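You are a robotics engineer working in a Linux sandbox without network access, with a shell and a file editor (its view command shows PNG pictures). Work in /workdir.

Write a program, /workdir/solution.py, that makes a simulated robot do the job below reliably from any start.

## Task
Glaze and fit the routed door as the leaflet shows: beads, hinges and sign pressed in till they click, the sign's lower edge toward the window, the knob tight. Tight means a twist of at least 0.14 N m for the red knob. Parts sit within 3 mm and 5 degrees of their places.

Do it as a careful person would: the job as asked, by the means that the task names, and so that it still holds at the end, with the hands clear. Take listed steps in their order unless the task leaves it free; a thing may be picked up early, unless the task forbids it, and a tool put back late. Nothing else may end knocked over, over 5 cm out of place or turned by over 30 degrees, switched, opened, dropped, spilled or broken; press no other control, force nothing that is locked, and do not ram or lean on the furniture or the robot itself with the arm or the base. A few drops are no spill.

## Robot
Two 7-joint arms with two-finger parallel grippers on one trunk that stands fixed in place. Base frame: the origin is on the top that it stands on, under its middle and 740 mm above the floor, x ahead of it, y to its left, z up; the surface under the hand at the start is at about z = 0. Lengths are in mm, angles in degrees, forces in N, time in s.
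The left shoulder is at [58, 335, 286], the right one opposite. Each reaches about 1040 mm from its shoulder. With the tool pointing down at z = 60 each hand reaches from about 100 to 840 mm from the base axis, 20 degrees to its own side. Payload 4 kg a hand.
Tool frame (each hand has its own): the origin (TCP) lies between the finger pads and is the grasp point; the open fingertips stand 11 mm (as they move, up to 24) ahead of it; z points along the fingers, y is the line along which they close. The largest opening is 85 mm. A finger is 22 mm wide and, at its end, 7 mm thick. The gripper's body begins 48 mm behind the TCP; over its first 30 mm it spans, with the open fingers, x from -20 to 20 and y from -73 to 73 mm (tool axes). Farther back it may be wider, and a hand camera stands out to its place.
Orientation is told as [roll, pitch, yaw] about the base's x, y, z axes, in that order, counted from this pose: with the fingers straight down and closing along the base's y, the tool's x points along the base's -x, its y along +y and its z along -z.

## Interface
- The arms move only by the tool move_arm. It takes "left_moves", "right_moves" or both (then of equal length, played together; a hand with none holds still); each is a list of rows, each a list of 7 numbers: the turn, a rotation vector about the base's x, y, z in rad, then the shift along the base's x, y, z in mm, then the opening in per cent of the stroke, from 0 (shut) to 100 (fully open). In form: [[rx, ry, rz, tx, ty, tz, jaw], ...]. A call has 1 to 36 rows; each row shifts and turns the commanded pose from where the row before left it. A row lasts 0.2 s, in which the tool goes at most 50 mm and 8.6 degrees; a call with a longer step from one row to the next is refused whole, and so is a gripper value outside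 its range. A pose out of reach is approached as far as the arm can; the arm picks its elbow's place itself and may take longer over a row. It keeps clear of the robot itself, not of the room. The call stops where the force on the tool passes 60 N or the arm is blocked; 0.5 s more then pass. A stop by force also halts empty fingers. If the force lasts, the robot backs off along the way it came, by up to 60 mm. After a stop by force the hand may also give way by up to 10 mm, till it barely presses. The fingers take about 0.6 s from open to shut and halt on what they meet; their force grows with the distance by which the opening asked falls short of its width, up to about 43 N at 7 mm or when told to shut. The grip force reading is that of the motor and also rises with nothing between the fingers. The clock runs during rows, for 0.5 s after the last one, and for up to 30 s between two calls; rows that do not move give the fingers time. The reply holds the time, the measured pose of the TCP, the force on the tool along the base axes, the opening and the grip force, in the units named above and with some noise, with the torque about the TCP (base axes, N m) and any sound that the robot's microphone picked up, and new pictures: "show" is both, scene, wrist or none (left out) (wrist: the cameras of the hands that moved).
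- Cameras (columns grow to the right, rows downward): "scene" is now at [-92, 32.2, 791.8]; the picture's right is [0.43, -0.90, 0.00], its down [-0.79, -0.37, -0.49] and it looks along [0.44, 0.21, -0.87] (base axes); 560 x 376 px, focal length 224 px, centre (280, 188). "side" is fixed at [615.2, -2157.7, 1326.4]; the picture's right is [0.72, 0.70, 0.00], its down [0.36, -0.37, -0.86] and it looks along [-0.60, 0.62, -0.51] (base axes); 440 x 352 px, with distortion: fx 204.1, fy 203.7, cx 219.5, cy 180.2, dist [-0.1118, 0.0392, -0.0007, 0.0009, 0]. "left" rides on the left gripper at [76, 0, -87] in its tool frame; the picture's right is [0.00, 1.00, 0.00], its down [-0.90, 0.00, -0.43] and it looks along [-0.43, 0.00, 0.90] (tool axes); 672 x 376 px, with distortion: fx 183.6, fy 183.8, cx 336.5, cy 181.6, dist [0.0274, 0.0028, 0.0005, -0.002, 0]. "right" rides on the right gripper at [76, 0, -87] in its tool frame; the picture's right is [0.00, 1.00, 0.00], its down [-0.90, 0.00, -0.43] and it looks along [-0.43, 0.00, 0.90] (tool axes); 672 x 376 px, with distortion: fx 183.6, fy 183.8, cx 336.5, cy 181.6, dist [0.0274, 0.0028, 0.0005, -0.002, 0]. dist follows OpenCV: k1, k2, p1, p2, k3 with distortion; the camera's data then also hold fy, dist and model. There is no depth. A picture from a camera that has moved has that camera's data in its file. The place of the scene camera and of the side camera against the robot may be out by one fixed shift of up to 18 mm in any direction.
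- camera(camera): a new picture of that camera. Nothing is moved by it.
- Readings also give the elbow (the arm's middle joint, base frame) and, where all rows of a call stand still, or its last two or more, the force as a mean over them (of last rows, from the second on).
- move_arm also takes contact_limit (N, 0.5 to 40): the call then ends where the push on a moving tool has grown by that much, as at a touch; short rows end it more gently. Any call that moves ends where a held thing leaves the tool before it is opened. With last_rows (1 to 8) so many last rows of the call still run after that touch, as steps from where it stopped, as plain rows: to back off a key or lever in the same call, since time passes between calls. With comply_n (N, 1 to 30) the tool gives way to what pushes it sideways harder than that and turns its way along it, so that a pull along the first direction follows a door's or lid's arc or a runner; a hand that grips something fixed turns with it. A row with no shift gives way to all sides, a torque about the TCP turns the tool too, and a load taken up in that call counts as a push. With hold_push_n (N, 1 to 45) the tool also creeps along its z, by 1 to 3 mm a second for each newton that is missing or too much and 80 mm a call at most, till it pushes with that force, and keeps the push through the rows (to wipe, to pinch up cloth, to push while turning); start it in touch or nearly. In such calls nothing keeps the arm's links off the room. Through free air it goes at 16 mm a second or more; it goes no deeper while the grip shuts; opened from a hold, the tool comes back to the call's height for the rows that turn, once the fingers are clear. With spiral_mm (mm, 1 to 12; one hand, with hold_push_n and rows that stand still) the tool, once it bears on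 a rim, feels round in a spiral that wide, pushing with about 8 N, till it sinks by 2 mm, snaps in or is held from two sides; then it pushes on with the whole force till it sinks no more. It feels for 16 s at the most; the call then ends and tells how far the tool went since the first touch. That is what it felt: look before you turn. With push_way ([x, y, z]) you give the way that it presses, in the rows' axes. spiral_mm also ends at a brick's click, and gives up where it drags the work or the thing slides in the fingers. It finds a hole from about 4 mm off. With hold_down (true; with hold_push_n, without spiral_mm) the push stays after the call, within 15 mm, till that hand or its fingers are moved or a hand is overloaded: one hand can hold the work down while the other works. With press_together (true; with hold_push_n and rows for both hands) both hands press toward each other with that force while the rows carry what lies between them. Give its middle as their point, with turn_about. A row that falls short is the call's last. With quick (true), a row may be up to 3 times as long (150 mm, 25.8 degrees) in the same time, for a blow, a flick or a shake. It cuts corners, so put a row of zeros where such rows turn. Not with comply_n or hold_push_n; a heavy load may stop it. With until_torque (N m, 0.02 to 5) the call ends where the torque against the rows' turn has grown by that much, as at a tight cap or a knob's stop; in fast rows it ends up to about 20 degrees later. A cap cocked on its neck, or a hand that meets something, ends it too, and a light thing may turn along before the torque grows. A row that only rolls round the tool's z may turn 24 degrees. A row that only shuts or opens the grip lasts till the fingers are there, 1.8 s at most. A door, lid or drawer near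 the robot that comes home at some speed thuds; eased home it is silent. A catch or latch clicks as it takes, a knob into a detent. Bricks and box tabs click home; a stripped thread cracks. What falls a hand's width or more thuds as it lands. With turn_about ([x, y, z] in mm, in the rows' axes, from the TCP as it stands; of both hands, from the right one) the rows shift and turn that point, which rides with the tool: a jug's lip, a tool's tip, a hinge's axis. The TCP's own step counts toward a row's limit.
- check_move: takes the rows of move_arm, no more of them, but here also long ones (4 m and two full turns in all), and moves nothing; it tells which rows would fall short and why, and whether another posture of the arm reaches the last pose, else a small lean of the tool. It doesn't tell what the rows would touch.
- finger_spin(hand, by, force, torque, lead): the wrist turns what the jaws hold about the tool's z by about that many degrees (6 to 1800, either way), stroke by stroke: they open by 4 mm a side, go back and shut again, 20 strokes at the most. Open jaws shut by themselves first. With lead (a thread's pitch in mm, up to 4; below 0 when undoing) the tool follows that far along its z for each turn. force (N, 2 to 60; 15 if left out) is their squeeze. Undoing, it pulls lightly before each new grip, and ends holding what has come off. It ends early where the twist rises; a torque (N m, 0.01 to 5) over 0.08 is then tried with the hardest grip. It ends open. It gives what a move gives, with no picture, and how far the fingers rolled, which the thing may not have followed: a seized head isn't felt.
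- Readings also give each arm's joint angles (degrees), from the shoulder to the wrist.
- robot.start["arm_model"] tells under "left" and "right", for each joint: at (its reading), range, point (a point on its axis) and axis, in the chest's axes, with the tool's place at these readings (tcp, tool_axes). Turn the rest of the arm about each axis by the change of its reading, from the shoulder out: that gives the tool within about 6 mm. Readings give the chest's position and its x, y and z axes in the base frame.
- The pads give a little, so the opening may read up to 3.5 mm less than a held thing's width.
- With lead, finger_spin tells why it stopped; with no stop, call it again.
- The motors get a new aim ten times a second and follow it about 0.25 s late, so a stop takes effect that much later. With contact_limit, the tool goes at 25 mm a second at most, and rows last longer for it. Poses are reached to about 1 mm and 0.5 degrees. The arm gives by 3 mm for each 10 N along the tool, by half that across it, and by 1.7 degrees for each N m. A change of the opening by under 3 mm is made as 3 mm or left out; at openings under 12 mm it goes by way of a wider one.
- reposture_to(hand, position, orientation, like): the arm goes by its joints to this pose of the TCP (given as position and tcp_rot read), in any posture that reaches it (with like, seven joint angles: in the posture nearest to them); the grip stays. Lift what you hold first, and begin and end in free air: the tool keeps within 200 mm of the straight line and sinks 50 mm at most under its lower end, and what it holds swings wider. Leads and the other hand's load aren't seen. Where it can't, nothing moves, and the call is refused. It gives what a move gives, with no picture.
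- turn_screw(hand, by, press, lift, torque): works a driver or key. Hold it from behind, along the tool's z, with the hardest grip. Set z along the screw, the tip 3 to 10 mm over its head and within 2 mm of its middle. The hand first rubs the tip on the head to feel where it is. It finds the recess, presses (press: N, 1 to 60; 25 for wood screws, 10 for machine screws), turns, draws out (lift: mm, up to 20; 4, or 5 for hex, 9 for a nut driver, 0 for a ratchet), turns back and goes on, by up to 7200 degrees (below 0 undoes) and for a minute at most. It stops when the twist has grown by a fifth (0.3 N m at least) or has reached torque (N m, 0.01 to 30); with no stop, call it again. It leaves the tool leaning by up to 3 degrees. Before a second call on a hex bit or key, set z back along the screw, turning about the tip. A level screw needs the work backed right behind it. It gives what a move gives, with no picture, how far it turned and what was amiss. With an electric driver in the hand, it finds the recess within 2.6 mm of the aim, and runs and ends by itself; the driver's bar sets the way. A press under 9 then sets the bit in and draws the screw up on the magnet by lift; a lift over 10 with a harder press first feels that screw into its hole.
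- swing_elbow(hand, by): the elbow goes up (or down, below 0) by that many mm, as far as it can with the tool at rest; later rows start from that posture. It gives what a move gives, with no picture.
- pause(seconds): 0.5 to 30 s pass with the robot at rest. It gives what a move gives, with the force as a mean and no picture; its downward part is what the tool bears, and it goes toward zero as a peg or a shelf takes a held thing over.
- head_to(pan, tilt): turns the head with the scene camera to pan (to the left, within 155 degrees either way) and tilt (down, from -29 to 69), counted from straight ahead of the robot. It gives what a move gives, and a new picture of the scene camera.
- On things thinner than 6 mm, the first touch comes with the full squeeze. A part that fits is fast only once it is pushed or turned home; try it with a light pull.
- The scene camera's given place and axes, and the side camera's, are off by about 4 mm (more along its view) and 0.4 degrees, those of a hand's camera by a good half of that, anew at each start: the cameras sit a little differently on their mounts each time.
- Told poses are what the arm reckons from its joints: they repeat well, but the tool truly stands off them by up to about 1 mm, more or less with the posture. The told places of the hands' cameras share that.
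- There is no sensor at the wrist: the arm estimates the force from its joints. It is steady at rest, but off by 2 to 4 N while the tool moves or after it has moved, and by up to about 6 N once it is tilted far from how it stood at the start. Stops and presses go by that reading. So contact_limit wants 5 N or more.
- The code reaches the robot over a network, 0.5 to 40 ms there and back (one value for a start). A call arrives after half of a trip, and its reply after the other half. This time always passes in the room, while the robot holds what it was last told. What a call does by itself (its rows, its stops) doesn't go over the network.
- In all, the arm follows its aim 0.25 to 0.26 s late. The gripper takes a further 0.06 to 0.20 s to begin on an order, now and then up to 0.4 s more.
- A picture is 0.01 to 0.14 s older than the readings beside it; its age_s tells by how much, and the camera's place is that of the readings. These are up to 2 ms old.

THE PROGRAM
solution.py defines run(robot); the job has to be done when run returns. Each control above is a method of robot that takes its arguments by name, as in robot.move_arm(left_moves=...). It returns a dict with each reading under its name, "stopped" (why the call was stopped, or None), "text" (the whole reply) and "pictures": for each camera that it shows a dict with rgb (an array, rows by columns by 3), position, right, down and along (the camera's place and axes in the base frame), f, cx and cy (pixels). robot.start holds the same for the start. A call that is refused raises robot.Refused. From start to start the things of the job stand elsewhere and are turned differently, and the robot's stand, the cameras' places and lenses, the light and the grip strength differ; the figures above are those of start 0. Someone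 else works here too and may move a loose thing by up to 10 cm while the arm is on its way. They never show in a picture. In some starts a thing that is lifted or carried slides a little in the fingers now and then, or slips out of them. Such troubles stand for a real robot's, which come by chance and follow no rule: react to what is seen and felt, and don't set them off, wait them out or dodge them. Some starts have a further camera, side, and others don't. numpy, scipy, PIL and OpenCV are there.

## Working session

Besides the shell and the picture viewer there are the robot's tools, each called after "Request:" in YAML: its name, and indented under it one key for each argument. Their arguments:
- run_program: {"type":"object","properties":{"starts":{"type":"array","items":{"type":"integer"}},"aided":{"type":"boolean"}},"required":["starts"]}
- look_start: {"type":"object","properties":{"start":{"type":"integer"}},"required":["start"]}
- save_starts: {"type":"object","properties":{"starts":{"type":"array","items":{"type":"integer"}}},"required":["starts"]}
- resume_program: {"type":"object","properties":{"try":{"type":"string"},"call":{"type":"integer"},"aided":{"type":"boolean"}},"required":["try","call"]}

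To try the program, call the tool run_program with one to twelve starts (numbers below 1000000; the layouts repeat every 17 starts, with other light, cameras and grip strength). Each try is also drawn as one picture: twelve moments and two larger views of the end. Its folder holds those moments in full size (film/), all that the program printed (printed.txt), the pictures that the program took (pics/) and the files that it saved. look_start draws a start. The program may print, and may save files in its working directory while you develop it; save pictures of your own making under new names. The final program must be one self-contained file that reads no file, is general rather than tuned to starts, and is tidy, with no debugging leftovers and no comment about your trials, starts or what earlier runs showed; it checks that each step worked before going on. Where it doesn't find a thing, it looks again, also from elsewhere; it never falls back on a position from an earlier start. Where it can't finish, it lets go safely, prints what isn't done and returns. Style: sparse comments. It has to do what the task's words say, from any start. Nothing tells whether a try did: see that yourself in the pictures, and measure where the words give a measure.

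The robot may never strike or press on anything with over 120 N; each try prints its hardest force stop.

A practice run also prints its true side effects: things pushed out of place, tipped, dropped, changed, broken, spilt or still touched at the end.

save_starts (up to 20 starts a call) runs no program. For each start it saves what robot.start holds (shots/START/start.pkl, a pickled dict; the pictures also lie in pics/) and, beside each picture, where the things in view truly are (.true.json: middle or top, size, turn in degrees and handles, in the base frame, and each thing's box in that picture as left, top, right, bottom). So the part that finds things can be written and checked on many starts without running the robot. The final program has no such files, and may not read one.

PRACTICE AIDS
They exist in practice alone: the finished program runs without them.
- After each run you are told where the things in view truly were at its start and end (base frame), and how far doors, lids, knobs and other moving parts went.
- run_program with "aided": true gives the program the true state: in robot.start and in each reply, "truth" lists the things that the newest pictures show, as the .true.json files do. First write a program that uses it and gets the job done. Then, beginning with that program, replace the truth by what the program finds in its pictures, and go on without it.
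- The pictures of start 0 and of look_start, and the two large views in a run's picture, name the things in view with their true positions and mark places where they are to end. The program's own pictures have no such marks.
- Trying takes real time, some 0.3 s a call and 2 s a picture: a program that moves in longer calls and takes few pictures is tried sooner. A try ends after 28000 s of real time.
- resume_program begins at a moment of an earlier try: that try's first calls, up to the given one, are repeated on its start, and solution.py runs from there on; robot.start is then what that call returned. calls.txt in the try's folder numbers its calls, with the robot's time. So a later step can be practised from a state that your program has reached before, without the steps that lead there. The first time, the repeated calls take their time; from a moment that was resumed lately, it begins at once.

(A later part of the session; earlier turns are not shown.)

Request:
run_program:
  starts: [170,173,174,175,177,180,182,184,185,186,188,189]

```text
start 170: the program ran to its end; ended at 824 s after 537 calls; force stops 0; side effects: none; picture: runs/055_start170/film.png
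truly, at the start (base frame, mm): window pane middle [211.0, 521.0, 16.0], turned -84.0 degrees; long glazing bead middle [381.0, -11.0, 9.0], turned -2.0 degrees; long glazing bead middle [380.0, -44.0, 9.0], turned -2.0 degrees; short glazing bead middle [439.0, -146.0, 6.0], turned -2.0 degrees; short glazing bead middle [146.0, 16.0, 6.0], turned -74.0 degrees; first aid sign middle [349.0, -98.0, 6.0], turned 102.0 degrees; knock-in hinge middle [170.0, 688.0, 13.0], turned 86.0 degrees; knock-in hinge middle [548.0, 580.0, 13.0], turned 109.0 degrees; red knob middle [201.0, -79.0, 16.0], turned -100.0 degrees; pane rest middle [315.0, 509.0, 7.0], turned 11.0 degrees; routed door frame middle [350.0, 210.0, 21.0], turned -90.0 degrees; leaflet middle [615.0, 177.0, 133.0], turned -87.0 degrees; hinge block middle [390.0, 600.0, 8.0], turned -90.0 degrees; end board middle [360.0, -266.0, 46.0], turned -90.0 degrees; end board middle [360.0, -310.0, 46.0], turned -90.0 degrees
truly, at the end (base frame, mm): window pane middle [351.0, 210.0, 21.0], turned 90.0 degrees; long glazing bead middle [299.0, 211.0, 25.0], turned 90.0 degrees; long glazing bead middle [403.0, 211.0, 25.0], turned 90.0 degrees; short glazing bead middle [351.0, 300.0, 25.0], turned -90.0 degrees; short glazing bead middle [146.0, 16.0, 6.0], turned -74.0 degrees; first aid sign middle [351.0, 334.0, 27.0], turned -90.0 degrees; knock-in hinge middle [170.0, 688.0, 13.0], turned 86.0 degrees; knock-in hinge middle [548.0, 580.0, 13.0], turned 109.0 degrees; red knob middle [201.0, -79.0, 16.0], turned -100.0 degrees; routed door frame middle [351.0, 211.0, 21.0], turned -90.0 degrees; pane rest middle [315.0, 509.0, 7.0], turned 11.0 degrees; hinge block middle [390.0, 600.0, 8.0], turned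 -90.0 degrees; leaflet middle [615.0, 177.0, 133.0], turned -87.0 degrees

start 173: the program ran to its end; ended at 686 s after 470 calls; force stops 0; side effects: none; picture: runs/055_start173/film.png
truly, at the start (base frame, mm): window pane middle [173.0, 585.0, 16.0], turned -66.0 degrees; long glazing bead middle [364.0, 99.0, 9.0], turned -6.0 degrees; long glazing bead middle [356.0, 1.0, 9.0], turned 10.0 degrees; short glazing bead middle [279.0, -77.0, 6.0], turned 121.0 degrees; short glazing bead middle [488.0, 8.0, 6.0], turned -2.0 degrees; first aid sign middle [208.0, 92.0, 6.0], turned -172.0 degrees; knock-in hinge middle [280.0, 751.0, 13.0], turned -143.0 degrees; knock-in hinge middle [565.0, 658.0, 13.0], turned 20.0 degrees; red knob middle [193.0, -42.0, 16.0], turned 118.0 degrees; pane rest middle [294.0, 575.0, 7.0], turned 22.0 degrees; hinge block middle [390.0, 700.0, 8.0], turned -90.0 degrees; end board middle [360.0, -166.0, 46.0], turned -90.0 degrees; end board middle [360.0, -210.0, 46.0], turned -90.0 degrees; leaflet middle [604.0, 321.0, 133.0], turned -90.0 degrees; routed door frame middle [350.0, 310.0, 21.0], turned -90.0 degrees; grooved shelf middle [360.0, -254.0, 42.0], turned -90.0 degrees
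truly, at the end (base frame, mm): window pane middle [351.0, 310.0, 21.0], turned 90.0 degrees; long glazing bead middle [403.0, 311.0, 25.0], turned -90.0 degrees; long glazing bead middle [299.0, 311.0, 25.0], turned 90.0 degrees; short glazing bead middle [351.0, 400.0, 25.0], turned -90.0 degrees; first aid sign middle [351.0, 434.0, 27.0], turned -90.0 degrees; knock-in hinge middle [280.0, 751.0, 13.0], turned -143.0 degrees; routed door frame middle [351.0, 311.0, 21.0], turned -90.0 degrees; pane rest middle [294.0, 575.0, 7.0], turned 22.0 degrees; hinge block middle [390.0, 700.0, 8.0], turned -90.0 degrees; leaflet middle [604.0, 321.0, 133.0], turned -90.0 degrees; guard rail middle [200.0, -675.0, 6.0], turned 0.0 degrees; guard rail middle [245.0, -580.0, 6.0], turned 0.0 degrees; guard rail middle [200.0, -485.0, 6.0], turned 0.0 degrees; door rest middle [360.0, -845.0, 9.0], turned 0.0 degrees; plain side middle [360.0, -386.0, 41.0], turned 180.0 degrees; hinge side middle [360.0, -335.0, 47.0], turned 180.0 degrees

start 174: the program ran to its end; ended at 755 s after 536 calls; force stops 0; side effects: none; picture: runs/055_start174/film.png
truly, at the start (base frame, mm): window pane middle [284.0, 412.0, 22.0], turned -11.0 degrees; long glazing bead middle [303.0, -60.0, 9.0], turned -1.0 degrees; long glazing bead middle [307.0, -111.0, 9.0], turned -1.0 degrees; short glazing bead middle [309.0, -220.0, 6.0], turned -129.0 degrees; first aid sign middle [131.0, 246.0, 6.0], turned 179.0 degrees; knock-in hinge middle [554.0, 431.0, 13.0], turned -104.0 degrees; knock-in hinge middle [537.0, 572.0, 13.0], turned 65.0 degrees; leaflet middle [564.0, 61.0, 133.0], turned -87.0 degrees; routed door frame middle [300.0, 160.0, 21.0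], turned -90.0 degrees; hinge block middle [340.0, 550.0, 8.0], turned -90.0 degrees; pane rest middle [284.0, 412.0, 7.0], turned -11.0 degrees; end board middle [310.0, -316.0, 46.0], turned -90.0 degrees; end board middle [310.0, -360.0, 46.0], turned -90.0 degrees
truly, at the end (base frame, mm): window pane middle [299.0, 160.0, 21.0], turned -90.0 degrees; long glazing bead middle [351.0, 161.0, 25.0], turned -90.0 degrees; long glazing bead middle [247.0, 161.0, 25.0], turned 90.0 degrees; short glazing bead middle [299.0, 250.0, 25.0], turned -90.0 degrees; short glazing bead middle [309.0, -220.0, 6.0], turned -129.0 degrees; first aid sign middle [299.0, 284.0, 27.0], turned -90.0 degrees; routed door frame middle [299.0, 161.0, 21.0], turned -90.0 degrees; pane rest middle [284.0, 412.0, 7.0], turned -11.0 degrees; hinge block middle [340.0, 550.0, 8.0], turned -90.0 degrees; leaflet middle [564.0, 61.0, 133.0], turned -87.0 degrees

start 175: the program ran to its end; ended at 869 s after 605 calls; force stops 0; side effects: none; picture: runs/055_start175/film.png
truly, at the start (base frame, mm): window pane middle [250.0, 552.0, 21.0], turned -172.0 degrees; long glazing bead middle [178.0, 350.0, 6.0], turned -97.0 degrees; long glazing bead middle [124.0, 86.0, 6.0], turned -79.0 degrees; short glazing bead middle [308.0, 14.0, 6.0], turned -6.0 degrees; short glazing bead middle [419.0, -56.0, 6.0], turned 83.0 degrees; first aid sign middle [423.0, 73.0, 6.0], turned 112.0 degrees; knock-in hinge middle [214.0, 736.0, 13.0], turned 154.0 degrees; knock-in hinge middle [487.0, 592.0, 13.0], turned 88.0 degrees; red knob middle [230.0, -18.0, 16.0], turned 158.0 degrees; hinge block middle [390.0, 700.0, 8.0], turned -90.0 degrees; pane rest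 middle [316.0, 576.0, 7.0], turned 6.0 degrees; end board middle [360.0, -166.0, 46.0], turned -90.0 degrees; end board middle [360.0, -210.0, 46.0], turned -90.0 degrees; grooved shelf middle [360.0, -254.0, 42.0], turned -90.0 degrees; routed door frame middle [350.0, 310.0, 21.0], turned -90.0 degrees; leaflet middle [613.0, 290.0, 133.0], turned -86.0 degrees
truly, at the end (base frame, mm): window pane middle [351.0, 310.0, 21.0], turned 90.0 degrees; long glazing bead middle [403.0, 311.0, 25.0], turned 90.0 degrees; long glazing bead middle [299.0, 311.0, 25.0], turned 90.0 degrees; short glazing bead middle [351.0, 400.0, 25.0], turned 90.0 degrees; short glazing bead middle [419.0, -56.0, 6.0], turned 83.0 degrees; first aid sign middle [351.0, 434.0, 27.0], turned -90.0 degrees; knock-in hinge middle [214.0, 736.0, 13.0], turned 154.0 degrees; knock-in hinge middle [487.0, 592.0, 13.0], turned 88.0 degrees; red knob middle [230.0, -18.0, 16.0], turned 158.0 degrees; routed door frame middle [351.0, 311.0, 21.0], turned -90.0 degrees; pane rest middle [316.0, 576.0, 7.0], turned 6.0 degrees; hinge block middle [390.0, 700.0, 8.0], turned -90.0 degrees; leaflet middle [613.0, 290.0, 133.0], turned -86.0 degrees; guard rail middle [200.0, -675.0, 6.0], turned 0.0 degrees; guard rail middle [245.0, -580.0, 6.0], turned 0.0 degrees; guard rail middle [200.0, -485.0, 6.0], turned 0.0 degrees

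start 177: the program ran to its end; ended at 662 s after 439 calls; force stops 0; side effects: none; picture: runs/055_start177/film.png
truly, at the start (base frame, mm): window pane middle [231.0, 429.0, 17.0], turned 4.0 degrees; long glazing bead middle [236.0, -53.0, 6.0], turned -9.0 degrees; long glazing bead middle [463.0, -97.0, 6.0], turned 177.0 degrees; short glazing bead middle [477.0, -247.0, 6.0], turned 114.0 degrees; short glazing bead middle [168.0, -233.0, 6.0], turned -126.0 degrees; first aid sign middle [322.0, -188.0, 6.0], turned -32.0 degrees; knock-in hinge middle [571.0, 506.0, 13.0], turned 111.0 degrees; red knob middle [95.0, -155.0, 16.0], turned 129.0 degrees; leaflet middle [537.0, 195.0, 133.0], turned -90.0 degrees; pane rest middle [352.0, 426.0, 7.0], turned 7.0 degrees; routed door frame middle [300.0, 160.0, 21.0], turned -90.0 degrees; hinge block middle [254.0, 564.0, 8.0], turned -90.0 degrees; end board middle [310.0, -316.0, 46.0], turned -90.0 degrees
truly, at the end (base frame, mm): window pane middle [298.0, 160.0, 21.0], turned -90.0 degrees; long glazing bead middle [351.0, 159.0, 25.0], turned 90.0 degrees; long glazing bead middle [247.0, 159.0, 25.0], turned 90.0 degrees; short glazing bead middle [299.0, 248.0, 25.0], turned 90.0 degrees; short glazing bead middle [168.0, -233.0, 6.0], turned -126.0 degrees; first aid sign middle [299.0, 282.0, 27.0], turned -91.0 degrees; knock-in hinge middle [571.0, 506.0, 13.0], turned 111.0 degrees; knock-in hinge middle [164.0, 577.0, 17.0], turned 12.0 degrees; red knob middle [95.0, -155.0, 16.0], turned 129.0 degrees; routed door frame middle [299.0, 159.0, 21.0], turned -90.0 degrees; pane rest middle [352.0, 426.0, 7.0], turned 7.0 degrees; leaflet middle [537.0,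 195.0, 133.0], turned -90.0 degrees; plain side middle [310.0, -536.0, 41.0], turned 180.0 degrees; hinge block middle [254.0, 564.0, 8.0], turned -90.0 degrees; hinge side middle [310.0, -485.0, 47.0], turned 180.0 degrees; guard rail middle [150.0, -635.0, 6.0], turned 0.0 degrees

start 180: the program ran to its end; ended at 2017 s after 1334 calls; force stops 0; side effects: none; picture: runs/055_start180/film.png
truly, at the start (base frame, mm): window pane middle [343.0, 481.0, 22.0], turned -2.0 degrees; long glazing bead middle [286.0, 29.0, 6.0], turned -176.0 degrees; long glazing bead middle [177.0, 287.0, 6.0], turned 80.0 degrees; short glazing bead middle [475.0, -188.0, 6.0], turned 82.0 degrees; short glazing bead middle [421.0, -64.0, 6.0], turned -41.0 degrees; first aid sign middle [275.0, -65.0, 6.0], turned -150.0 degrees; knock-in hinge middle [339.0, 594.0, 13.0], turned 11.0 degrees; knock-in hinge middle [536.0, 638.0, 19.0], turned 94.0 degrees; routed door frame middle [350.0, 210.0, 21.0], turned -90.0 degrees; pane rest middle [343.0, 481.0, 7.0], turned -2.0 degrees; leaflet middle [616.0, 256.0, 133.0], turned -86.0 degrees; hinge block middle [455.0, 635.0, 8.0], turned -79.0 degrees; end board middle [360.0, -266.0, 46.0], turned -90.0 degrees; end board middle [360.0, -310.0, 46.0], turned -90.0 degrees
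truly, at the end (base frame, mm): window pane middle [351.0, 212.0, 21.0], turned 90.0 degrees; long glazing bead middle [403.0, 211.0, 25.0], turned -90.0 degrees; long glazing bead middle [299.0, 211.0, 25.0], turned -90.0 degrees; short glazing bead middle [351.0, 300.0, 25.0], turned 90.0 degrees; short glazing bead middle [421.0, -64.0, 6.0], turned -41.0 degrees; first aid sign middle [329.0, 210.0, 44.0], turned -180.0 degrees; knock-in hinge middle [339.0, 594.0, 13.0], turned 11.0 degrees; knock-in hinge middle [536.0, 638.0, 19.0], turned 94.0 degrees; red knob middle [168.0, -143.0, 16.0], turned 33.0 degrees; guard rail middle [245.0, -680.0, 6.0], turned 0.0 degrees; guard rail middle [200.0, -585.0, 6.0], turned 0.0 degrees; plain side middle [360.0, -486.0, 41.0], turned 180.0 degrees; guard rail middle [200.0, -775.0, 6.0], turned 0.0 degrees; hinge side middle [360.0, -435.0, 47.0], turned 180.0 degrees; pane rest middle [343.0, 481.0, 7.0], turned -2.0 degrees; hinge block middle [455.0, 635.0, 8.0], turned -79.0 degrees
FAILED sign no sign was found

start 182: the program ran to its end; ended at 753 s after 500 calls; force stops 0; side effects: none; picture: runs/055_start182/film.png
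truly, at the start (base frame, mm): window pane middle [161.0, 697.0, 20.0], turned -68.0 degrees; long glazing bead middle [215.0, -6.0, 6.0], turned 177.0 degrees; long glazing bead middle [55.0, -140.0, 6.0], turned 87.0 degrees; short glazing bead middle [387.0, -46.0, 9.0], turned -82.0 degrees; short glazing bead middle [355.0, -91.0, 6.0], turned -83.0 degrees; first aid sign middle [389.0, -173.0, 6.0], turned 144.0 degrees; knock-in hinge middle [421.0, 501.0, 13.0], turned 35.0 degrees; knock-in hinge middle [404.0, 577.0, 13.0], turned 129.0 degrees; pane rest middle [255.0, 475.0, 7.0], turned 0.0 degrees; hinge block middle [207.0, 643.0, 8.0], turned -82.0 degrees; leaflet middle [511.0, 213.0, 133.0], turned -90.0 degrees; routed door frame middle [250.0, 210.0, 21.0], turned -90.0 degrees; end board middle [260.0, -266.0, 46.0], turned -90.0 degrees
truly, at the end (base frame, mm): window pane middle [250.0, 210.0, 21.0], turned -90.0 degrees; long glazing bead middle [301.0, 211.0, 25.0], turned 90.0 degrees; long glazing bead middle [197.0, 211.0, 25.0], turned -90.0 degrees; short glazing bead middle [249.0, 300.0, 25.0], turned 90.0 degrees; short glazing bead middle [355.0, -91.0, 6.0], turned -83.0 degrees; first aid sign middle [249.0, 334.0, 27.0], turned -90.0 degrees; knock-in hinge middle [404.0, 577.0, 13.0], turned 129.0 degrees; red knob middle [107.0, -92.0, 16.0], turned -82.0 degrees; routed door frame middle [249.0, 211.0, 21.0], turned -90.0 degrees; pane rest middle [255.0, 475.0, 7.0], turned 0.0 degrees; leaflet middle [515.0, 214.0, 133.0], turned -89.0 degrees; hinge block middle [207.0, 643.0, 8.0], turned -82.0 degrees

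start 184: the program ran to its end; ended at 711 s after 455 calls; force stops 0; side effects: none; picture: runs/055_start184/film.png
truly, at the start (base frame, mm): window pane middle [512.0, 569.0, 21.0], turned 177.0 degrees; long glazing bead middle [295.0, 131.0, 6.0], turned -177.0 degrees; long glazing bead middle [340.0, 45.0, 6.0], turned -177.0 degrees; short glazing bead middle [397.0, -33.0, 6.0], turned -113.0 degrees; short glazing bead middle [165.0, -82.0, 6.0], turned 114.0 degrees; knock-in hinge middle [181.0, 402.0, 13.0], turned -86.0 degrees; knock-in hinge middle [307.0, 827.0, 13.0], turned 81.0 degrees; red knob middle [238.0, -18.0, 16.0], turned -86.0 degrees; pane rest middle [447.0, 551.0, 7.0], turned -2.0 degrees; hinge block middle [390.0, 700.0, 8.0], turned -90.0 degrees; end board middle [360.0, -166.0, 46.0], turned -90.0 degrees; leaflet middle [603.0, 225.0, 133.0], turned -87.0 degrees; end board middle [360.0, -210.0, 46.0], turned -90.0 degrees; routed door frame middle [350.0, 310.0, 21.0], turned -90.0 degrees; grooved shelf middle [360.0, -254.0, 42.0], turned -90.0 degrees; grooved shelf middle [360.0, -298.0, 42.0], turned -90.0 degrees
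truly, at the end (base frame, mm): window pane middle [351.0, 310.0, 21.0], turned 90.0 degrees; long glazing bead middle [299.0, 310.0, 25.0], turned 90.0 degrees; long glazing bead middle [403.0, 310.0, 25.0], turned -90.0 degrees; short glazing bead middle [351.0, 400.0, 25.0], turned -90.0 degrees; short glazing bead middle [165.0, -82.0, 6.0], turned 114.0 degrees; first aid sign middle [351.0, 433.0, 27.0], turned -90.0 degrees; knock-in hinge middle [181.0, 402.0, 13.0], turned -86.0 degrees; routed door frame middle [351.0, 310.0, 21.0], turned -90.0 degrees; pane rest middle [447.0, 551.0, 7.0], turned -2.0 degrees; hinge block middle [390.0, 700.0, 8.0], turned -90.0 degrees; guard rail middle [200.0, -675.0, 6.0], turned 0.0 degrees; guard rail middle [245.0, -580.0, 6.0], turned 0.0 degrees; leaflet middle [603.0, 225.0, 133.0], turned -87.0 degrees; guard rail middle [200.0, -485.0, 6.0], turned 0.0 degrees; door rest middle [360.0, -845.0, 9.0], turned 0.0 degrees; plain side middle [360.0, -386.0, 41.0], turned 180.0 degrees

start 185: the program ran to its end; ended at 901 s after 606 calls; force stops 0; side effects: none; picture: runs/055_start185/film.png
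truly, at the start (base frame, mm): window pane middle [712.0, 298.0, 16.0], turned 33.0 degrees; long glazing bead middle [146.0, 14.0, 9.0], turned -34.0 degrees; long glazing bead middle [165.0, 318.0, 6.0], turned 51.0 degrees; short glazing bead middle [306.0, -206.0, 6.0], turned 68.0 degrees; knock-in hinge middle [482.0, 585.0, 13.0], turned -15.0 degrees; knock-in hinge middle [671.0, 539.0, 13.0], turned 42.0 degrees; red knob middle [243.0, -151.0, 16.0], turned -19.0 degrees; leaflet middle [492.0, 9.0, 133.0], turned -135.0 degrees; routed door frame middle [325.0, 184.0, 21.0], turned -135.0 degrees; pane rest middle [516.0, 368.0, 7.0], turned -45.0 degrees; hinge block middle [643.0, 405.0, 8.0], turned -129.0 degrees
truly, at the end (base frame, mm): window pane middle [326.0, 185.0, 21.0], turned -135.0 degrees; long glazing bead middle [288.0, 222.0, 25.0], turned -135.0 degrees; long glazing bead middle [362.0, 148.0, 25.0], turned 45.0 degrees; short glazing bead middle [68.0, -134.0, 6.0], turned 55.0 degrees; short glazing bead middle [388.0, 248.0, 25.0], turned -135.0 degrees; first aid sign middle [412.0, 272.0, 27.0], turned -135.0 degrees; knock-in hinge middle [482.0, 585.0, 13.0], turned -15.0 degrees; red knob middle [243.0, -151.0, 16.0], turned -19.0 degrees; routed door frame middle [325.0, 185.0, 21.0], turned -135.0 degrees; pane rest middle [516.0, 368.0, 7.0], turned -45.0 degrees; leaflet middle [492.0, 9.0, 133.0], turned -135.0 degrees; hinge block middle [643.0, 405.0, 8.0], turned -129.0 degrees; end board middle [-4.0, -160.0, 46.0], turned -135.0 degrees; end board middle [-35.0, -191.0, 46.0], turned -135.0 degrees; grooved shelf middle [-66.0, -222.0, 42.0], turned -135.0 degrees; board stand middle [-82.0, -238.0, 15.0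], turned -135.0 degrees

start 186: the program ran to its end; ended at 664 s after 445 calls; force stops 0; side effects: none; picture: runs/055_start186/film.png
truly, at the start (base frame, mm): window pane middle [210.0, 442.0, 22.0], turned -90.0 degrees; long glazing bead middle [175.0, -109.0, 6.0], turned 76.0 degrees; long glazing bead middle [373.0, -103.0, 6.0], turned -175.0 degrees; short glazing bead middle [376.0, -214.0, 6.0], turned 69.0 degrees; short glazing bead middle [285.0, -199.0, 6.0], turned 164.0 degrees; first aid sign middle [99.0, 55.0, 6.0], turned 24.0 degrees; knock-in hinge middle [508.0, 573.0, 13.0], turned 49.0 degrees; knock-in hinge middle [414.0, 591.0, 13.0], turned 106.0 degrees; red knob middle [549.0, -244.0, 16.0], turned -67.0 degrees; leaflet middle [560.0, 155.0, 133.0], turned -85.0 degrees; routed door frame middle [300.0, 160.0, 21.0], turned -90.0 degrees; hinge block middle [268.0, 545.0, 8.0], turned -91.0 degrees; pane rest middle [231.0, 420.0, 7.0], turned -1.0 degrees; end board middle [310.0, -316.0, 46.0], turned -90.0 degrees; end board middle [310.0, -360.0, 46.0], turned -90.0 degrees
truly, at the end (base frame, mm): window pane middle [300.0, 159.0, 21.0], turned -90.0 degrees; long glazing bead middle [352.0, 159.0, 25.0], turned 90.0 degrees; long glazing bead middle [248.0, 160.0, 25.0], turned 90.0 degrees; short glazing bead middle [376.0, -214.0, 6.0], turned 69.0 degrees; short glazing bead middle [300.0, 249.0, 25.0], turned 90.0 degrees; first aid sign middle [300.0, 282.0, 27.0], turned -91.0 degrees; knock-in hinge middle [508.0, 573.0, 13.0], turned 49.0 degrees; knock-in hinge middle [414.0, 591.0, 13.0], turned 106.0 degrees; red knob middle [549.0, -244.0, 16.0], turned -67.0 degrees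; routed door frame middle [300.0, 159.0, 21.0], turned -90.0 degrees; pane rest middle [231.0, 420.0, 7.0], turned -1.0 degrees; hinge block middle [268.0, 545.0, 8.0], turned -91.0 degrees; leaflet middle [560.0, 155.0, 133.0], turned -85.0 degrees

start 188: the program ran to its end; ended at 759 s after 488 calls; force stops 0; side effects: none; picture: runs/055_start188/film.png
truly, at the start (base frame, mm): window pane middle [115.0, 583.0, 22.0], turned 6.0 degrees; long glazing bead middle [246.0, 120.0, 9.0], turned 2.0 degrees; long glazing bead middle [289.0, 61.0, 9.0], turned -2.0 degrees; short glazing bead middle [470.0, 0.0, 6.0], turned -171.0 degrees; short glazing bead middle [245.0, -38.0, 6.0], turned -59.0 degrees; first aid sign middle [112.0, 52.0, 6.0], turned -109.0 degrees; knock-in hinge middle [298.0, 547.0, 13.0], turned -106.0 degrees; knock-in hinge middle [376.0, 580.0, 13.0], turned 125.0 degrees; red knob middle [375.0, -137.0, 16.0], turned 95.0 degrees; leaflet middle [529.0, -580.0, 133.0], turned -90.0 degrees; hinge side middle [260.0, -335.0, 47.0], turned 180.0 degrees; grooved shelf middle [260.0, -298.0, 42.0], turned -90.0 degrees; plain side middle [260.0, -386.0, 41.0], turned 180.0 degrees; grooved shelf middle [260.0, -254.0, 42.0], turned -90.0 degrees; end board middle [260.0, -210.0, 46.0], turned -90.0 degrees; board stand middle [260.0, -276.0, 15.0], turned -90.0 degrees
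truly, at the end (base frame, mm): window pane middle [250.0, 310.0, 21.0], turned -90.0 degrees; long glazing bead middle [303.0, 311.0, 25.0], turned 90.0 degrees; long glazing bead middle [199.0, 311.0, 25.0], turned 90.0 degrees; short glazing bead middle [470.0, 0.0, 6.0], turned -171.0 degrees; short glazing bead middle [251.0, 400.0, 25.0], turned -90.0 degrees; first aid sign middle [251.0, 434.0, 27.0], turned -90.0 degrees; knock-in hinge middle [298.0, 547.0, 13.0], turned -106.0 degrees; knock-in hinge middle [376.0, 580.0, 13.0], turned 125.0 degrees; red knob middle [375.0, -137.0, 16.0], turned 95.0 degrees; routed door frame middle [251.0, 311.0, 21.0], turned -90.0 degrees; pane rest middle [138.0, 574.0, 7.0], turned 0.0 degrees; leaflet middle [501.0, 288.0, 133.0], turned -90.0 degrees; hinge block middle [290.0, 700.0, 8.0], turned -90.0 degrees; guard rail middle [145.0, -580.0, 6.0], turned 0.0 degrees; guard rail middle [100.0, -675.0, 6.0], turned 0.0 degrees; door rest middle [260.0, -845.0, 9.0], turned 0.0 degrees

start 189: the program ran to its end; ended at 698 s after 500 calls; force stops 0; side effects: none; picture: runs/055_start189/film.png
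truly, at the start (base frame, mm): window pane middle [300.0, 463.0, 22.0], turned 3.0 degrees; long glazing bead middle [395.0, 0.0, 9.0], turned -4.0 degrees; long glazing bead middle [390.0, -36.0, 9.0], turned 0.0 degrees; short glazing bead middle [214.0, -143.0, 6.0], turned -158.0 degrees; short glazing bead middle [460.0, -171.0, 6.0], turned 106.0 degrees; first aid sign middle [359.0, -150.0, 6.0], turned 168.0 degrees; knock-in hinge middle [349.0, 628.0, 20.0], turned -128.0 degrees; knock-in hinge middle [436.0, 465.0, 13.0], turned 81.0 degrees; red knob middle [100.0, -82.0, 16.0], turned 156.0 degrees; hinge block middle [386.0, 584.0, 8.0], turned -86.0 degrees; pane rest middle [300.0, 463.0, 7.0], turned 3.0 degrees; routed door frame middle [350.0, 210.0, 21.0], turned -90.0 degrees; leaflet middle [630.0, 178.0, 133.0], turned -91.0 degrees; end board middle [360.0, -266.0, 46.0], turned -90.0 degrees; end board middle [360.0, -310.0, 46.0], turned -90.0 degrees
truly, at the end (base frame, mm): window pane middle [349.0, 211.0, 21.0], turned 90.0 degrees; long glazing bead middle [297.0, 211.0, 25.0], turned -90.0 degrees; long glazing bead middle [401.0, 211.0, 25.0], turned -90.0 degrees; short glazing bead middle [349.0, 300.0, 25.0], turned 90.0 degrees; short glazing bead middle [460.0, -171.0, 6.0], turned 106.0 degrees; first aid sign middle [349.0, 334.0, 27.0], turned -90.0 degrees; knock-in hinge middle [349.0, 628.0, 20.0], turned -128.0 degrees; knock-in hinge middle [436.0, 465.0, 13.0], turned 81.0 degrees; red knob middle [100.0, -82.0, 16.0], turned 156.0 degrees; routed door frame middle [349.0, 211.0, 21.0], turned -90.0 degrees; pane rest middle [300.0, 463.0, 7.0], turned 3.0 degrees; hinge block middle [386.0, 584.0, 8.0],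 turned -86.0 degrees; guard rail middle [245.0, -680.0, 6.0], turned 0.0 degrees; guard rail middle [200.0, -585.0, 6.0], turned 0.0 degrees; leaflet middle [630.0, 178.0, 133.0], turned -91.0 degrees; plain side middle [360.0, -486.0, 41.0], turned 180.0 degrees
FAILED long bead the long bead could not be reached
```

```bash
cd /workdir && ls && wc -l src/* && grep -E "found|pick|set down|TROUBLE|DROP|secure|drag|FAILED" runs/055_start180/trace.txt | tail -40
```

```text
__pycache__
b1.py
ba_door.py
ba_hinge.py
body.py
body_drop.py
dev.py
door_ba.npy
e.py
e1.py
e2.py
e3.py
e4.py
e5.py
e6.py
e7.py
e8.py
e9.py
ed.py
exp.py
fake.py
geo0.py
lib0.py
lint.py
mk.sh
mont.py
off.py
old
pics
pv.py
runs
sfit.py
shots
sm.py
solution.py
src
start0
strip.py
sv.py
t1.py
t10.py
t11.py
t12.py
t13.py
t14.py
t15.py
t16.py
t17.py
t18.py
t19.py
t2.py
t20.py
t21.py
t22.py
t23.py
t24.py
t25.py
t26.py
t27.py
t28.py
t3.py
t30.py
t31.py
t32.py
t33.py
t34.py
t35.py
t36.py
t37.py
t38.py
t39.py
t4.py
t40.py
t41.py
t42.py
t43.py
t44.py
t45.py
t46.py
t47.py
t48.py
t49.py
t5.py
t50.py
t51.py
t52.py
t53.py
t54.py
t55.py
t56.py
t57.py
t58.py
t59.py
t6.py
t60.py
t61.py
t62.py
t63.py
t64.py
t65.py
t7.py
t8.py
t9.py
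tr.py
tw.sh
unused.py
v
  163 src/a_geom.py
  197 src/b_models.py
  415 src/c_vision.py
  318 src/d_motion.py
  125 src/e_room.py
  704 src/f_job.py
 1922 total
[80 128s cpu8 w2] secure pane 0.00 False
[90 139s cpu11 w2] found long bead [286.56  28.68   5.5 ] [-89.95  -3.4    3.39] like 0.95 [16, 17, 18] 3.33
[90 139s cpu12 w3] pick left cost 31.09 lean 26.00 at 66.61 fits False 24
[104 160s cpu13 w3] DROPPED long bead [287.47  29.41  63.6 ] 1 17
[104 160s cpu13 w3] TROUBLE the long bead slipped out of the left hand
[117 174s cpu15 w3] found long bead [287.31  -2.94   5.5 ] [89.98  2.12  2.11] like 0.97 [20, 21, 22] 5.84
[117 174s cpu19 w3] pick left cost 13.95 lean 0.00 at 56.00 fits False 31
[182 268s cpu23 w5] found long bead [176.79 288.01   5.5 ] [73.85 61.63 61.63] like 0.96 [28, 29, 30] 4.83
[182 268s cpu26 w5] pick right cost 17.84 lean 0.00 at -56.00 fits False 31
[193 285s cpu26 w5] DROPPED long bead [177.4  287.65  63.23] 1 13
[193 285s cpu26 w5] TROUBLE the long bead slipped out of the right hand
[217 314s cpu28 w6] found long bead [176.4  284.93   4.49] [-13.71 -11.47  79.14] like 0.93 [32, 33, 34] 20.83
[217 314s cpu28 w6] pick right cost 20.18 lean 24.23 at -63.48 fits True 25
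[241 347s cpu29 w6] TROUBLE the grip on the long bead failed
[271 380s cpu30 w6] found long bead [173.98 285.95   5.5 ] [74.49 60.47 60.47] like 0.92 [36, 37, 38] 3.81
[271 380s cpu33 w6] pick right cost 18.71 lean 0.00 at -56.00 fits False 31
[351 502s cpu36 w8] found short bead [ 474.94 -187.52    5.5 ] [-47.91 -95.23  95.23] like 0.94 [44, 45, 46] 3.34
[351 502s cpu39 w9] pick right cost 16.82 lean 0.00 at 34.00 fits False 31
[368 530s cpu39 w9] DROPPED short bead [ 474.17 -188.49   63.73] 1 11
[368 530s cpu39 w9] TROUBLE the short bead slipped out of the right hand
[377 539s cpu41 w9] found short bead [ 473.58 -187.43    5.5 ] [-47.73 -95.4   95.4 ] like 0.94 [48, 49, 50] 3.53
[377 539s cpu44 w9] pick right cost 15.97 lean 0.00 at 34.00 fits False 31
[380 545s cpu44 w9] TROUBLE the short bead has moved
[400 569s cpu47 w10] found short bead [ 422.64 -162.11    5.5 ] [-48.3  -94.85  94.85] like 0.95 [55, 56, 57] 3.54
[400 569s cpu50 w10] pick right cost 16.65 lean 0.00 at 34.00 fits False 31
[463 662s cpu53 w11] found sign [275.98 -67.18   5.8 ] [ -0.    -0.   -59.18] like 0.97 [63, 64, 65] 
[463 662s cpu54 w11] pick left cost 1.53 lean 0.00 at 0.00 fits True 40
[474 678s cpu54 w11] DROPPED sign [326.65 212.84  64.03] 8 12
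[474 678s cpu54 w11] TROUBLE the sign slipped out of the left hand
[581 837s cpu70 w15] TROUBLE no sign was found
[652 947s cpu84 w17] TROUBLE no sign was found
[713 1044s cpu96 w19] TROUBLE no sign was found
[796 1171s cpu112 w21] TROUBLE no sign was found
[895 1326s cpu129 w24] TROUBLE no sign was found
[956 1424s cpu142 w26] TROUBLE no sign was found
[1039 1552s cpu158 w28] TROUBLE no sign was found
[1139 1708s cpu176 w31] TROUBLE no sign was found
[1198 1804s cpu189 w33] TROUBLE no sign was found
[1260 1902s cpu202 w34] TROUBLE no sign was found
[1332 2015s cpu217 w36] TROUBLE no sign was found
```

```bash
cd /workdir && grep -vE "^\s*$" runs/055_start189/trace.txt | cut -c1-200 | head -150
```

```text
[18 19s cpu2 w0]    swivel right 17.71 [ 75.  45.  26.  78. -21.  62.   6.]
[23 26s cpu3 w0]    swivel right 27.13 [ 80.  51.  36.  69. -30.  69. -77.]
[25 30s cpu3 w0]    swivel right 23.14 [  71.   59.   29.   48.  -25.   78. -129.]
[27 31s cpu3 w1] calibrated right [ 1.34  2.62 -2.71  0.01  0.01  0.04] door [350.25 209.98   0.12  -0.01  -0.    -0.12] leaflets [array([182.6 , -32.37,  -1.11]), array([ 183.29, -850.19,   -0.43])] 
[31 40s cpu4 w1]    swivel right 18.78 [  -5.   15.   70.  100.  -14.   75. -102.]
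[32 42s cpu4 w1]    joints right [ 241. -643.  300.] [ -10.   12.   62.  100.  -11.   74. -106.]
[41 54s cpu4 w1]    swivel left 15.90 [  0.  23. -37. 124.  22.  39. -80.]
[46 61s cpu5 w1]    swivel left 19.33 [-14.  22. -50. 131.  27.  38.  -2.]
[50 67s cpu5 w1] calibrated left [ 1.07  0.77  1.33 -0.09  0.23 -0.05] door [349.05 209.4    0.12  -0.02   0.01  -0.07] leaflets [array([183.78, -31.92,  -1.15]), array([ 183.87, -849.74,   -0.47])] w
[50 67s cpu5 w1] STEP 0 pane
[60 79s cpu7 w1] found pane [298.95 461.7   13.91] [ 0.6   0.08 93.08] like 0.95 [11, 12, 13] 
[60 79s cpu7 w1] pick left cost 0.63 lean 0.54 at 0.00 fits True 80
[63 82s cpu8 w1] pregrasp 14 [-1.03  0.11  0.22  0.    0.01 -0.19] like 0.95 0.96
[66 88s cpu8 w1] shut 66.10 off [-0.29 -0.08  0.59]
[71 95s cpu8 w2] in hand 15 [-0.    0.01 -0.25] like 0.95 0.95
[71 95s cpu8 w2] legibility False
[71 95s cpu8 w2] door [-0.14 -0.2  -0.01] 0.15
[72 98s cpu8 w2]   at [ 0.79  0.2   0.5  -0.2  -0.3   0.11] stopped in row 11 (left hand): the force
[72 98s cpu8 w2]   end [ 0.67 -0.28 -0.5  -0.2   0.3  -0.11]
[79 107s cpu8 w2] touch -0.60
[79 107s cpu8 w2] secure pane -0.60 False
[80 108s cpu8 w2] STEP 1 long bead
[89 117s cpu11 w2] found long bead [389.11 -36.04   8.5 ] [-0.    0.   -0.31] like 0.95 [16, 17, 18] 1.31
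[89 117s cpu11 w2] pick left cost 0.12 lean 0.00 at 0.00 fits True 25
[92 121s cpu11 w2] pregrasp 19 [-0.53 -0.28  0.11 -0.    0.05  0.06] like 0.96 0.97
[95 126s cpu11 w2] shut 10.90 off [-0.21  0.16  0.01]
[100 133s cpu11 w2] DROPPED long bead [392.15  39.63  66.59] 5 15
[100 133s cpu11 w2] TROUBLE the long bead slipped out of the left hand
[109 142s cpu13 w2] found long bead [392.53  26.13  14.75] [69.44  8.43  3.82] like 0.89 [20, 21, 22] 5.47
[109 142s cpu16 w2] pick right cost 38.29 lean 21.29 at 61.03 fits False 31
[113 152s cpu16 w3]    joints left [241. 643. 300.] [-10.  12.  62. 100. -11.  74. -46.]
[124 174s cpu16 w3] pregrasp 23 [ 3.47  0.48 -0.57  0.02 -0.02  0.12] like 0.83 0.85
[127 179s cpu16 w3] shut 17.10 off [-0.34  0.24 -0.1 ]
[127 179s cpu17 w3] handover [370.   0.  95.] at 0.00 pitch 0.00
[142 203s cpu17 w3] swung 24 [-4.17  0.28 -1.95  0.06 -0.    0.07] like [np.float64(0.9), np.float64(0.95)]
[144 205s cpu17 w3] pregrasp 26 [-1.41  0.04  0.48  0.01  0.07  0.04] like 0.91 0.93
[147 210s cpu17 w3] shut 11.20 off [ 0.26  0.06 -0.62]
[164 236s cpu17 w4] in hand 27 [-0.    0.03 -1.77] like 0.93 0.93
[164 236s cpu17 w4] legibility False
[164 236s cpu17 w4] door [ 0.47 -0.21 -0.1 ] 0.13
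[166 238s cpu17 w4]   in -1 [ 0.12  0.11 -0.39  0.12  0.   -0.28] 
[167 240s cpu17 w4]   wall 0.29 stopped in row 8 (left hand): the force 
[169 242s cpu17 w4]   down [0.24 1.38 0.42] stopped in row 4 (left hand): the force 
[171 245s cpu17 w4]   side [-0.05 -1.42  1.42] 
[174 251s cpu17 w4]   side [-0.15 -1.52 -1.08] 
[175 254s cpu17 w4]   end [ 0.25 -1.25 -1.98  0.6   0.    0.09]
[182 263s cpu17 w4] touch 0.70
[183 266s cpu17 w4]    >> heard: snap
[183 266s cpu17 w4] secure long bead -0.30 True
[184 267s cpu17 w4] STEP 2 long bead
[194 278s cpu20 w5] found long bead [394.    -0.31   8.5 ] [  0.     0.   176.25] like 0.95 [28, 29, 30] 0.73
[194 278s cpu21 w5] pick left cost 2.34 lean 0.00 at 16.00 fits True 25
[198 284s cpu21 w5] pregrasp 31 [-0.2   0.05  0.12 -0.    0.04  0.03] like 0.97 0.97
[201 289s cpu21 w5] shut 11.20 off [ 0.33 -0.12  0.22]
[206 295s cpu21 w5] DROPPED long bead [375.84  45.58  66.98] 4 16
[206 295s cpu21 w5] TROUBLE the long bead slipped out of the left hand
[215 304s cpu23 w5] found long bead [379.01  30.66   8.5 ] [ -0.     0.   175.91] like 0.94 [32, 33, 34] 1.15
[215 304s cpu23 w5] pick left cost 2.25 lean 0.00 at -16.00 fits True 25
[218 307s cpu23 w5] pregrasp 35 [ 0.15  0.16 -0.    0.   -0.04 -0.05] like 0.96 0.95
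[221 313s cpu23 w5] shut 10.90 off [-0.36  0.48  0.1 ]
[223 315s cpu24 w5]    swivel left 19.11 [ 12.  31. -35. 119.  28.  39. -16.]
[226 320s cpu24 w5] in hand 36 [0.   0.02 9.54] like 0.89 0.91
[226 320s cpu24 w5] legibility False
[226 320s cpu24 w5] door [ 0.3  -0.38  0.07] 0.06
[228 323s cpu24 w5]   in 1 [ 0.45  0.35 -0.54 -0.1  -0.2  -0.02] 
[229 324s cpu24 w5]   wall -0.01 stopped in row 7 (left hand): the force 
[231 327s cpu24 w5]   down [0.15 2.55 0.  ] stopped in row 4 (left hand): the force 
[233 330s cpu24 w6]   side [ 0.26 -1.95  1.3 ] 
[236 336s cpu24 w6]   side [ 0.56 -2.35 -1.5 ] 
[237 338s cpu24 w6]   end [ 0.61 -1.57 -2.42  1.4  -0.1   0.22]
[244 347s cpu24 w6] touch -0.80
[246 352s cpu24 w6] secure long bead -0.80 False
[250 357s cpu24 w6]    swivel left 17.34 [ -3.  28. -34. 112.  21.  46.  98.]
[258 365s cpu25 w6] found long bead [296.76 208.23  23.84] [123.26 123.19   8.34] like 0.87 [37, 38, 39] 1.55
[258 365s cpu26 w6] TROUBLE the long bead could not be reached
[275 386s cpu30 w7] found long bead [296.61 208.05  23.92] [123.53 123.43   7.97] like 0.87 [42, 43, 44] 1.32
[275 386s cpu30 w7] TROUBLE the long bead could not be reached
[284 396s cpu33 w7] found long bead [296.6  208.07  24.02] [123.42 123.38   7.92] like 0.87 [45, 46, 47] 1.36
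[284 396s cpu33 w7] TROUBLE the long bead could not be reached
[286 400s cpu34 w7]    swivel left 15.64 [ -2.  26. -31. 112.  19.  47. 101.]
[294 408s cpu35 w7] found long bead [296.51 208.08  24.29] [123.43 123.36   8.08] like 0.87 [48, 49, 50] 1.35
[294 408s cpu36 w7] TROUBLE the long bead could not be reached
[303 418s cpu38 w7] found long bead [296.44 208.25  23.95] [123.3  123.24   8.24] like 0.87 [51, 52, 53] 1.30
[303 418s cpu38 w7] TROUBLE the long bead could not be reached
[312 429s cpu41 w8] found long bead [296.58 208.13  23.82] [123.44 123.35   7.99] like 0.87 [54, 55, 56] 1.32
[312 429s cpu41 w8] TROUBLE the long bead could not be reached
[321 439s cpu43 w8] found long bead [296.63 207.02  24.03] [123.4  123.31   8.  ] like 0.88 [57, 58, 59] 1.29
[321 439s cpu44 w8] TROUBLE the long bead could not be reached
[323 444s cpu45 w8]    swivel left 15.69 [ -3.  26. -32. 112.  19.  46. 101.]
[331 451s cpu46 w8] found long bead [296.62 208.19  24.23] [123.43 123.36   7.96] like 0.86 [60, 61, 62] 1.31
[331 451s cpu47 w8] TROUBLE the long bead could not be reached
[340 462s cpu49 w8] found long bead [296.52 208.06  24.  ] [123.45 123.36   7.98] like 0.88 [63, 64, 65] 1.36
[340 462s cpu49 w8] TROUBLE the long bead could not be reached
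[349 473s cpu52 w8] found long bead [296.67 207.95  24.2 ] [123.45 123.38   7.92] like 0.86 [66, 67, 68] 1.39
[349 473s cpu52 w8] TROUBLE the long bead could not be reached
[358 483s cpu54 w9] found long bead [296.56 208.15  24.54] [123.27 123.29   8.21] like 0.87 [69, 70, 71] 1.29
[358 483s cpu55 w9] TROUBLE the long bead could not be reached
[361 490s cpu55 w9] STEP 2 short bead
[364 498s cpu57 w9]    swivel left 17.86 [ 21.  24. -40. 110.  19.  53.  83.]
[366 501s cpu57 w9]    swivel left 23.20 [ 51.  50. -28.  68.  23.  67.  81.]
[373 508s cpu57 w9]    swivel left 15.14 [ 59.  38. -22.  91.  17.  55.  74.]
[375 509s cpu58 w9] found short bead [ 212.61 -142.94    5.5 ] [57.66 84.88 84.88] like 0.97 [72, 73, 74] 2.17
[375 509s cpu61 w9] pick left cost 17.34 lean 0.00 at 34.00 fits False 31
[379 518s cpu61 w9] pregrasp 75 [ 0.46  0.23 -0.05  0.   -0.02 -0.07] like 0.98 0.98
[382 524s cpu61 w9] shut 16.80 off [ 0.35  0.31 -0.35]
[382 524s cpu61 w9] handover [370.   0.  95.] at 5.03 pitch 12.00
[387 529s cpu61 w9] DROPPED short bead [ 213.43 -144.04   64.11] 1 14
[387 529s cpu61 w9] TROUBLE the short bead slipped out of the left hand
[396 537s cpu63 w10] found short bead [ 211.79 -140.64    5.5 ] [57.7  84.85 84.85] like 0.95 [76, 77, 78] 2.46
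[396 537s cpu66 w10] pick left cost 16.93 lean 0.00 at 34.00 fits False 31
[399 543s cpu66 w10] pregrasp 79 [ 0.01 -0.06 -0.08 -0.   -0.05  0.07] like 0.98 0.98
[402 549s cpu66 w10] shut 17.10 off [0.1  0.32 0.22]
[402 549s cpu66 w10] handover [370.   0.  95.] at 5.03 pitch 12.00
[417 571s cpu66 w10] swung 80 [ 0.3  -0.22  0.18  0.05 -0.24 -0.14] like [np.float64(0.84), np.float64(0.97)]
[419 573s cpu66 w10] pregrasp 82 [ 1.67  0.06  0.57  0.05  0.04 -0.24] like 0.87 0.90
[422 578s cpu66 w10] shut 10.90 off [-0.38 -0.42  0.12]
[440 604s cpu66 w11] in hand 83 [-0.    0.   -0.24] like 0.93 0.92
[440 604s cpu66 w11] legibility False
[440 604s cpu66 w11] door [-0.59  0.42  0.02] 0.08
[442 606s cpu66 w11]   in 1 [ 0.15 -0.16 -0.11  0.2  -0.02 -0.  ] 
[443 610s cpu66 w11]   wall 3.61 stopped in row 12 (right hand): the forc
[445 614s cpu66 w11]   down [0.56 2.33 1.55] stopped in row 11 (right hand): the forc
[447 617s cpu66 w11]   side [ 0.37 -2.27  2.35] 
[448 620s cpu66 w11]    >> heard: snap
[448 620s cpu66 w11]   end [-0.47 -1.96 -0.11  0.2   0.5  -0.14]
[450 623s cpu66 w11] STEP 3 sign
[460 635s cpu69 w12] found sign [ 358.73 -150.37    5.8 ] [   0.      0.   -101.78] like 0.98 [84, 85, 86] 
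[460 635s cpu70 w12] pick left cost 3.25 lean 0.00 at 0.00 fits True 40
[466 650s cpu70 w12]    swivel left 25.44 [  5.  28. -53. 113.  28.  53. -33.]
[469 657s cpu70 w12] pregrasp 87 [ 0.51  1.31  0.09  0.01  0.1  -0.14] like 0.91 0.95
[472 662s cpu70 w12] shut 26.00 off [1.04 0.05 0.96]
[477 669s cpu70 w12] DROPPED sign [355.   -21.67  64.02] 5 17
[477 669s cpu70 w12] TROUBLE the sign slipped out of the left hand
[486 677s cpu72 w12] found sign [347.86 -23.28   5.8 ] [ -0.    -0.   -81.44] like 0.96 [88, 89, 90] 
[486 677s cpu72 w12] pick left cost 1.54 lean 0.00 at 0.00 fits True 40
[489 681s cpu72 w12] pregrasp 91 [-0.58 -0.05 -0.01 -0.   -0.05 -0.04] like 0.95 0.97
[492 686s cpu72 w12] shut 26.00 off [-0.08 -0.13  0.75]
[496 692s cpu73 w13] in hand 92 [-0.    0.01  0.02] like 0.94 0.94
[496 692s cpu73 w13] legibility (np.float64(0.3686719011624942), np.float64(-0.16380007433719507))
[496 692s cpu73 w13] door [-1.1   0.79 -0.01] 0.13
[497 694s cpu73 w13]   at [ 0.38  0.22 -1.32  0.2  -0.   -0.11] stopped in row 7 (left hand): the force 
[498 696s cpu73 w13]    >> heard: snap
[498 696s cpu73 w13]   end [0.28 0.31 0.22 0.3  0.   0.11]
[500 698s cpu73 w13] END
```

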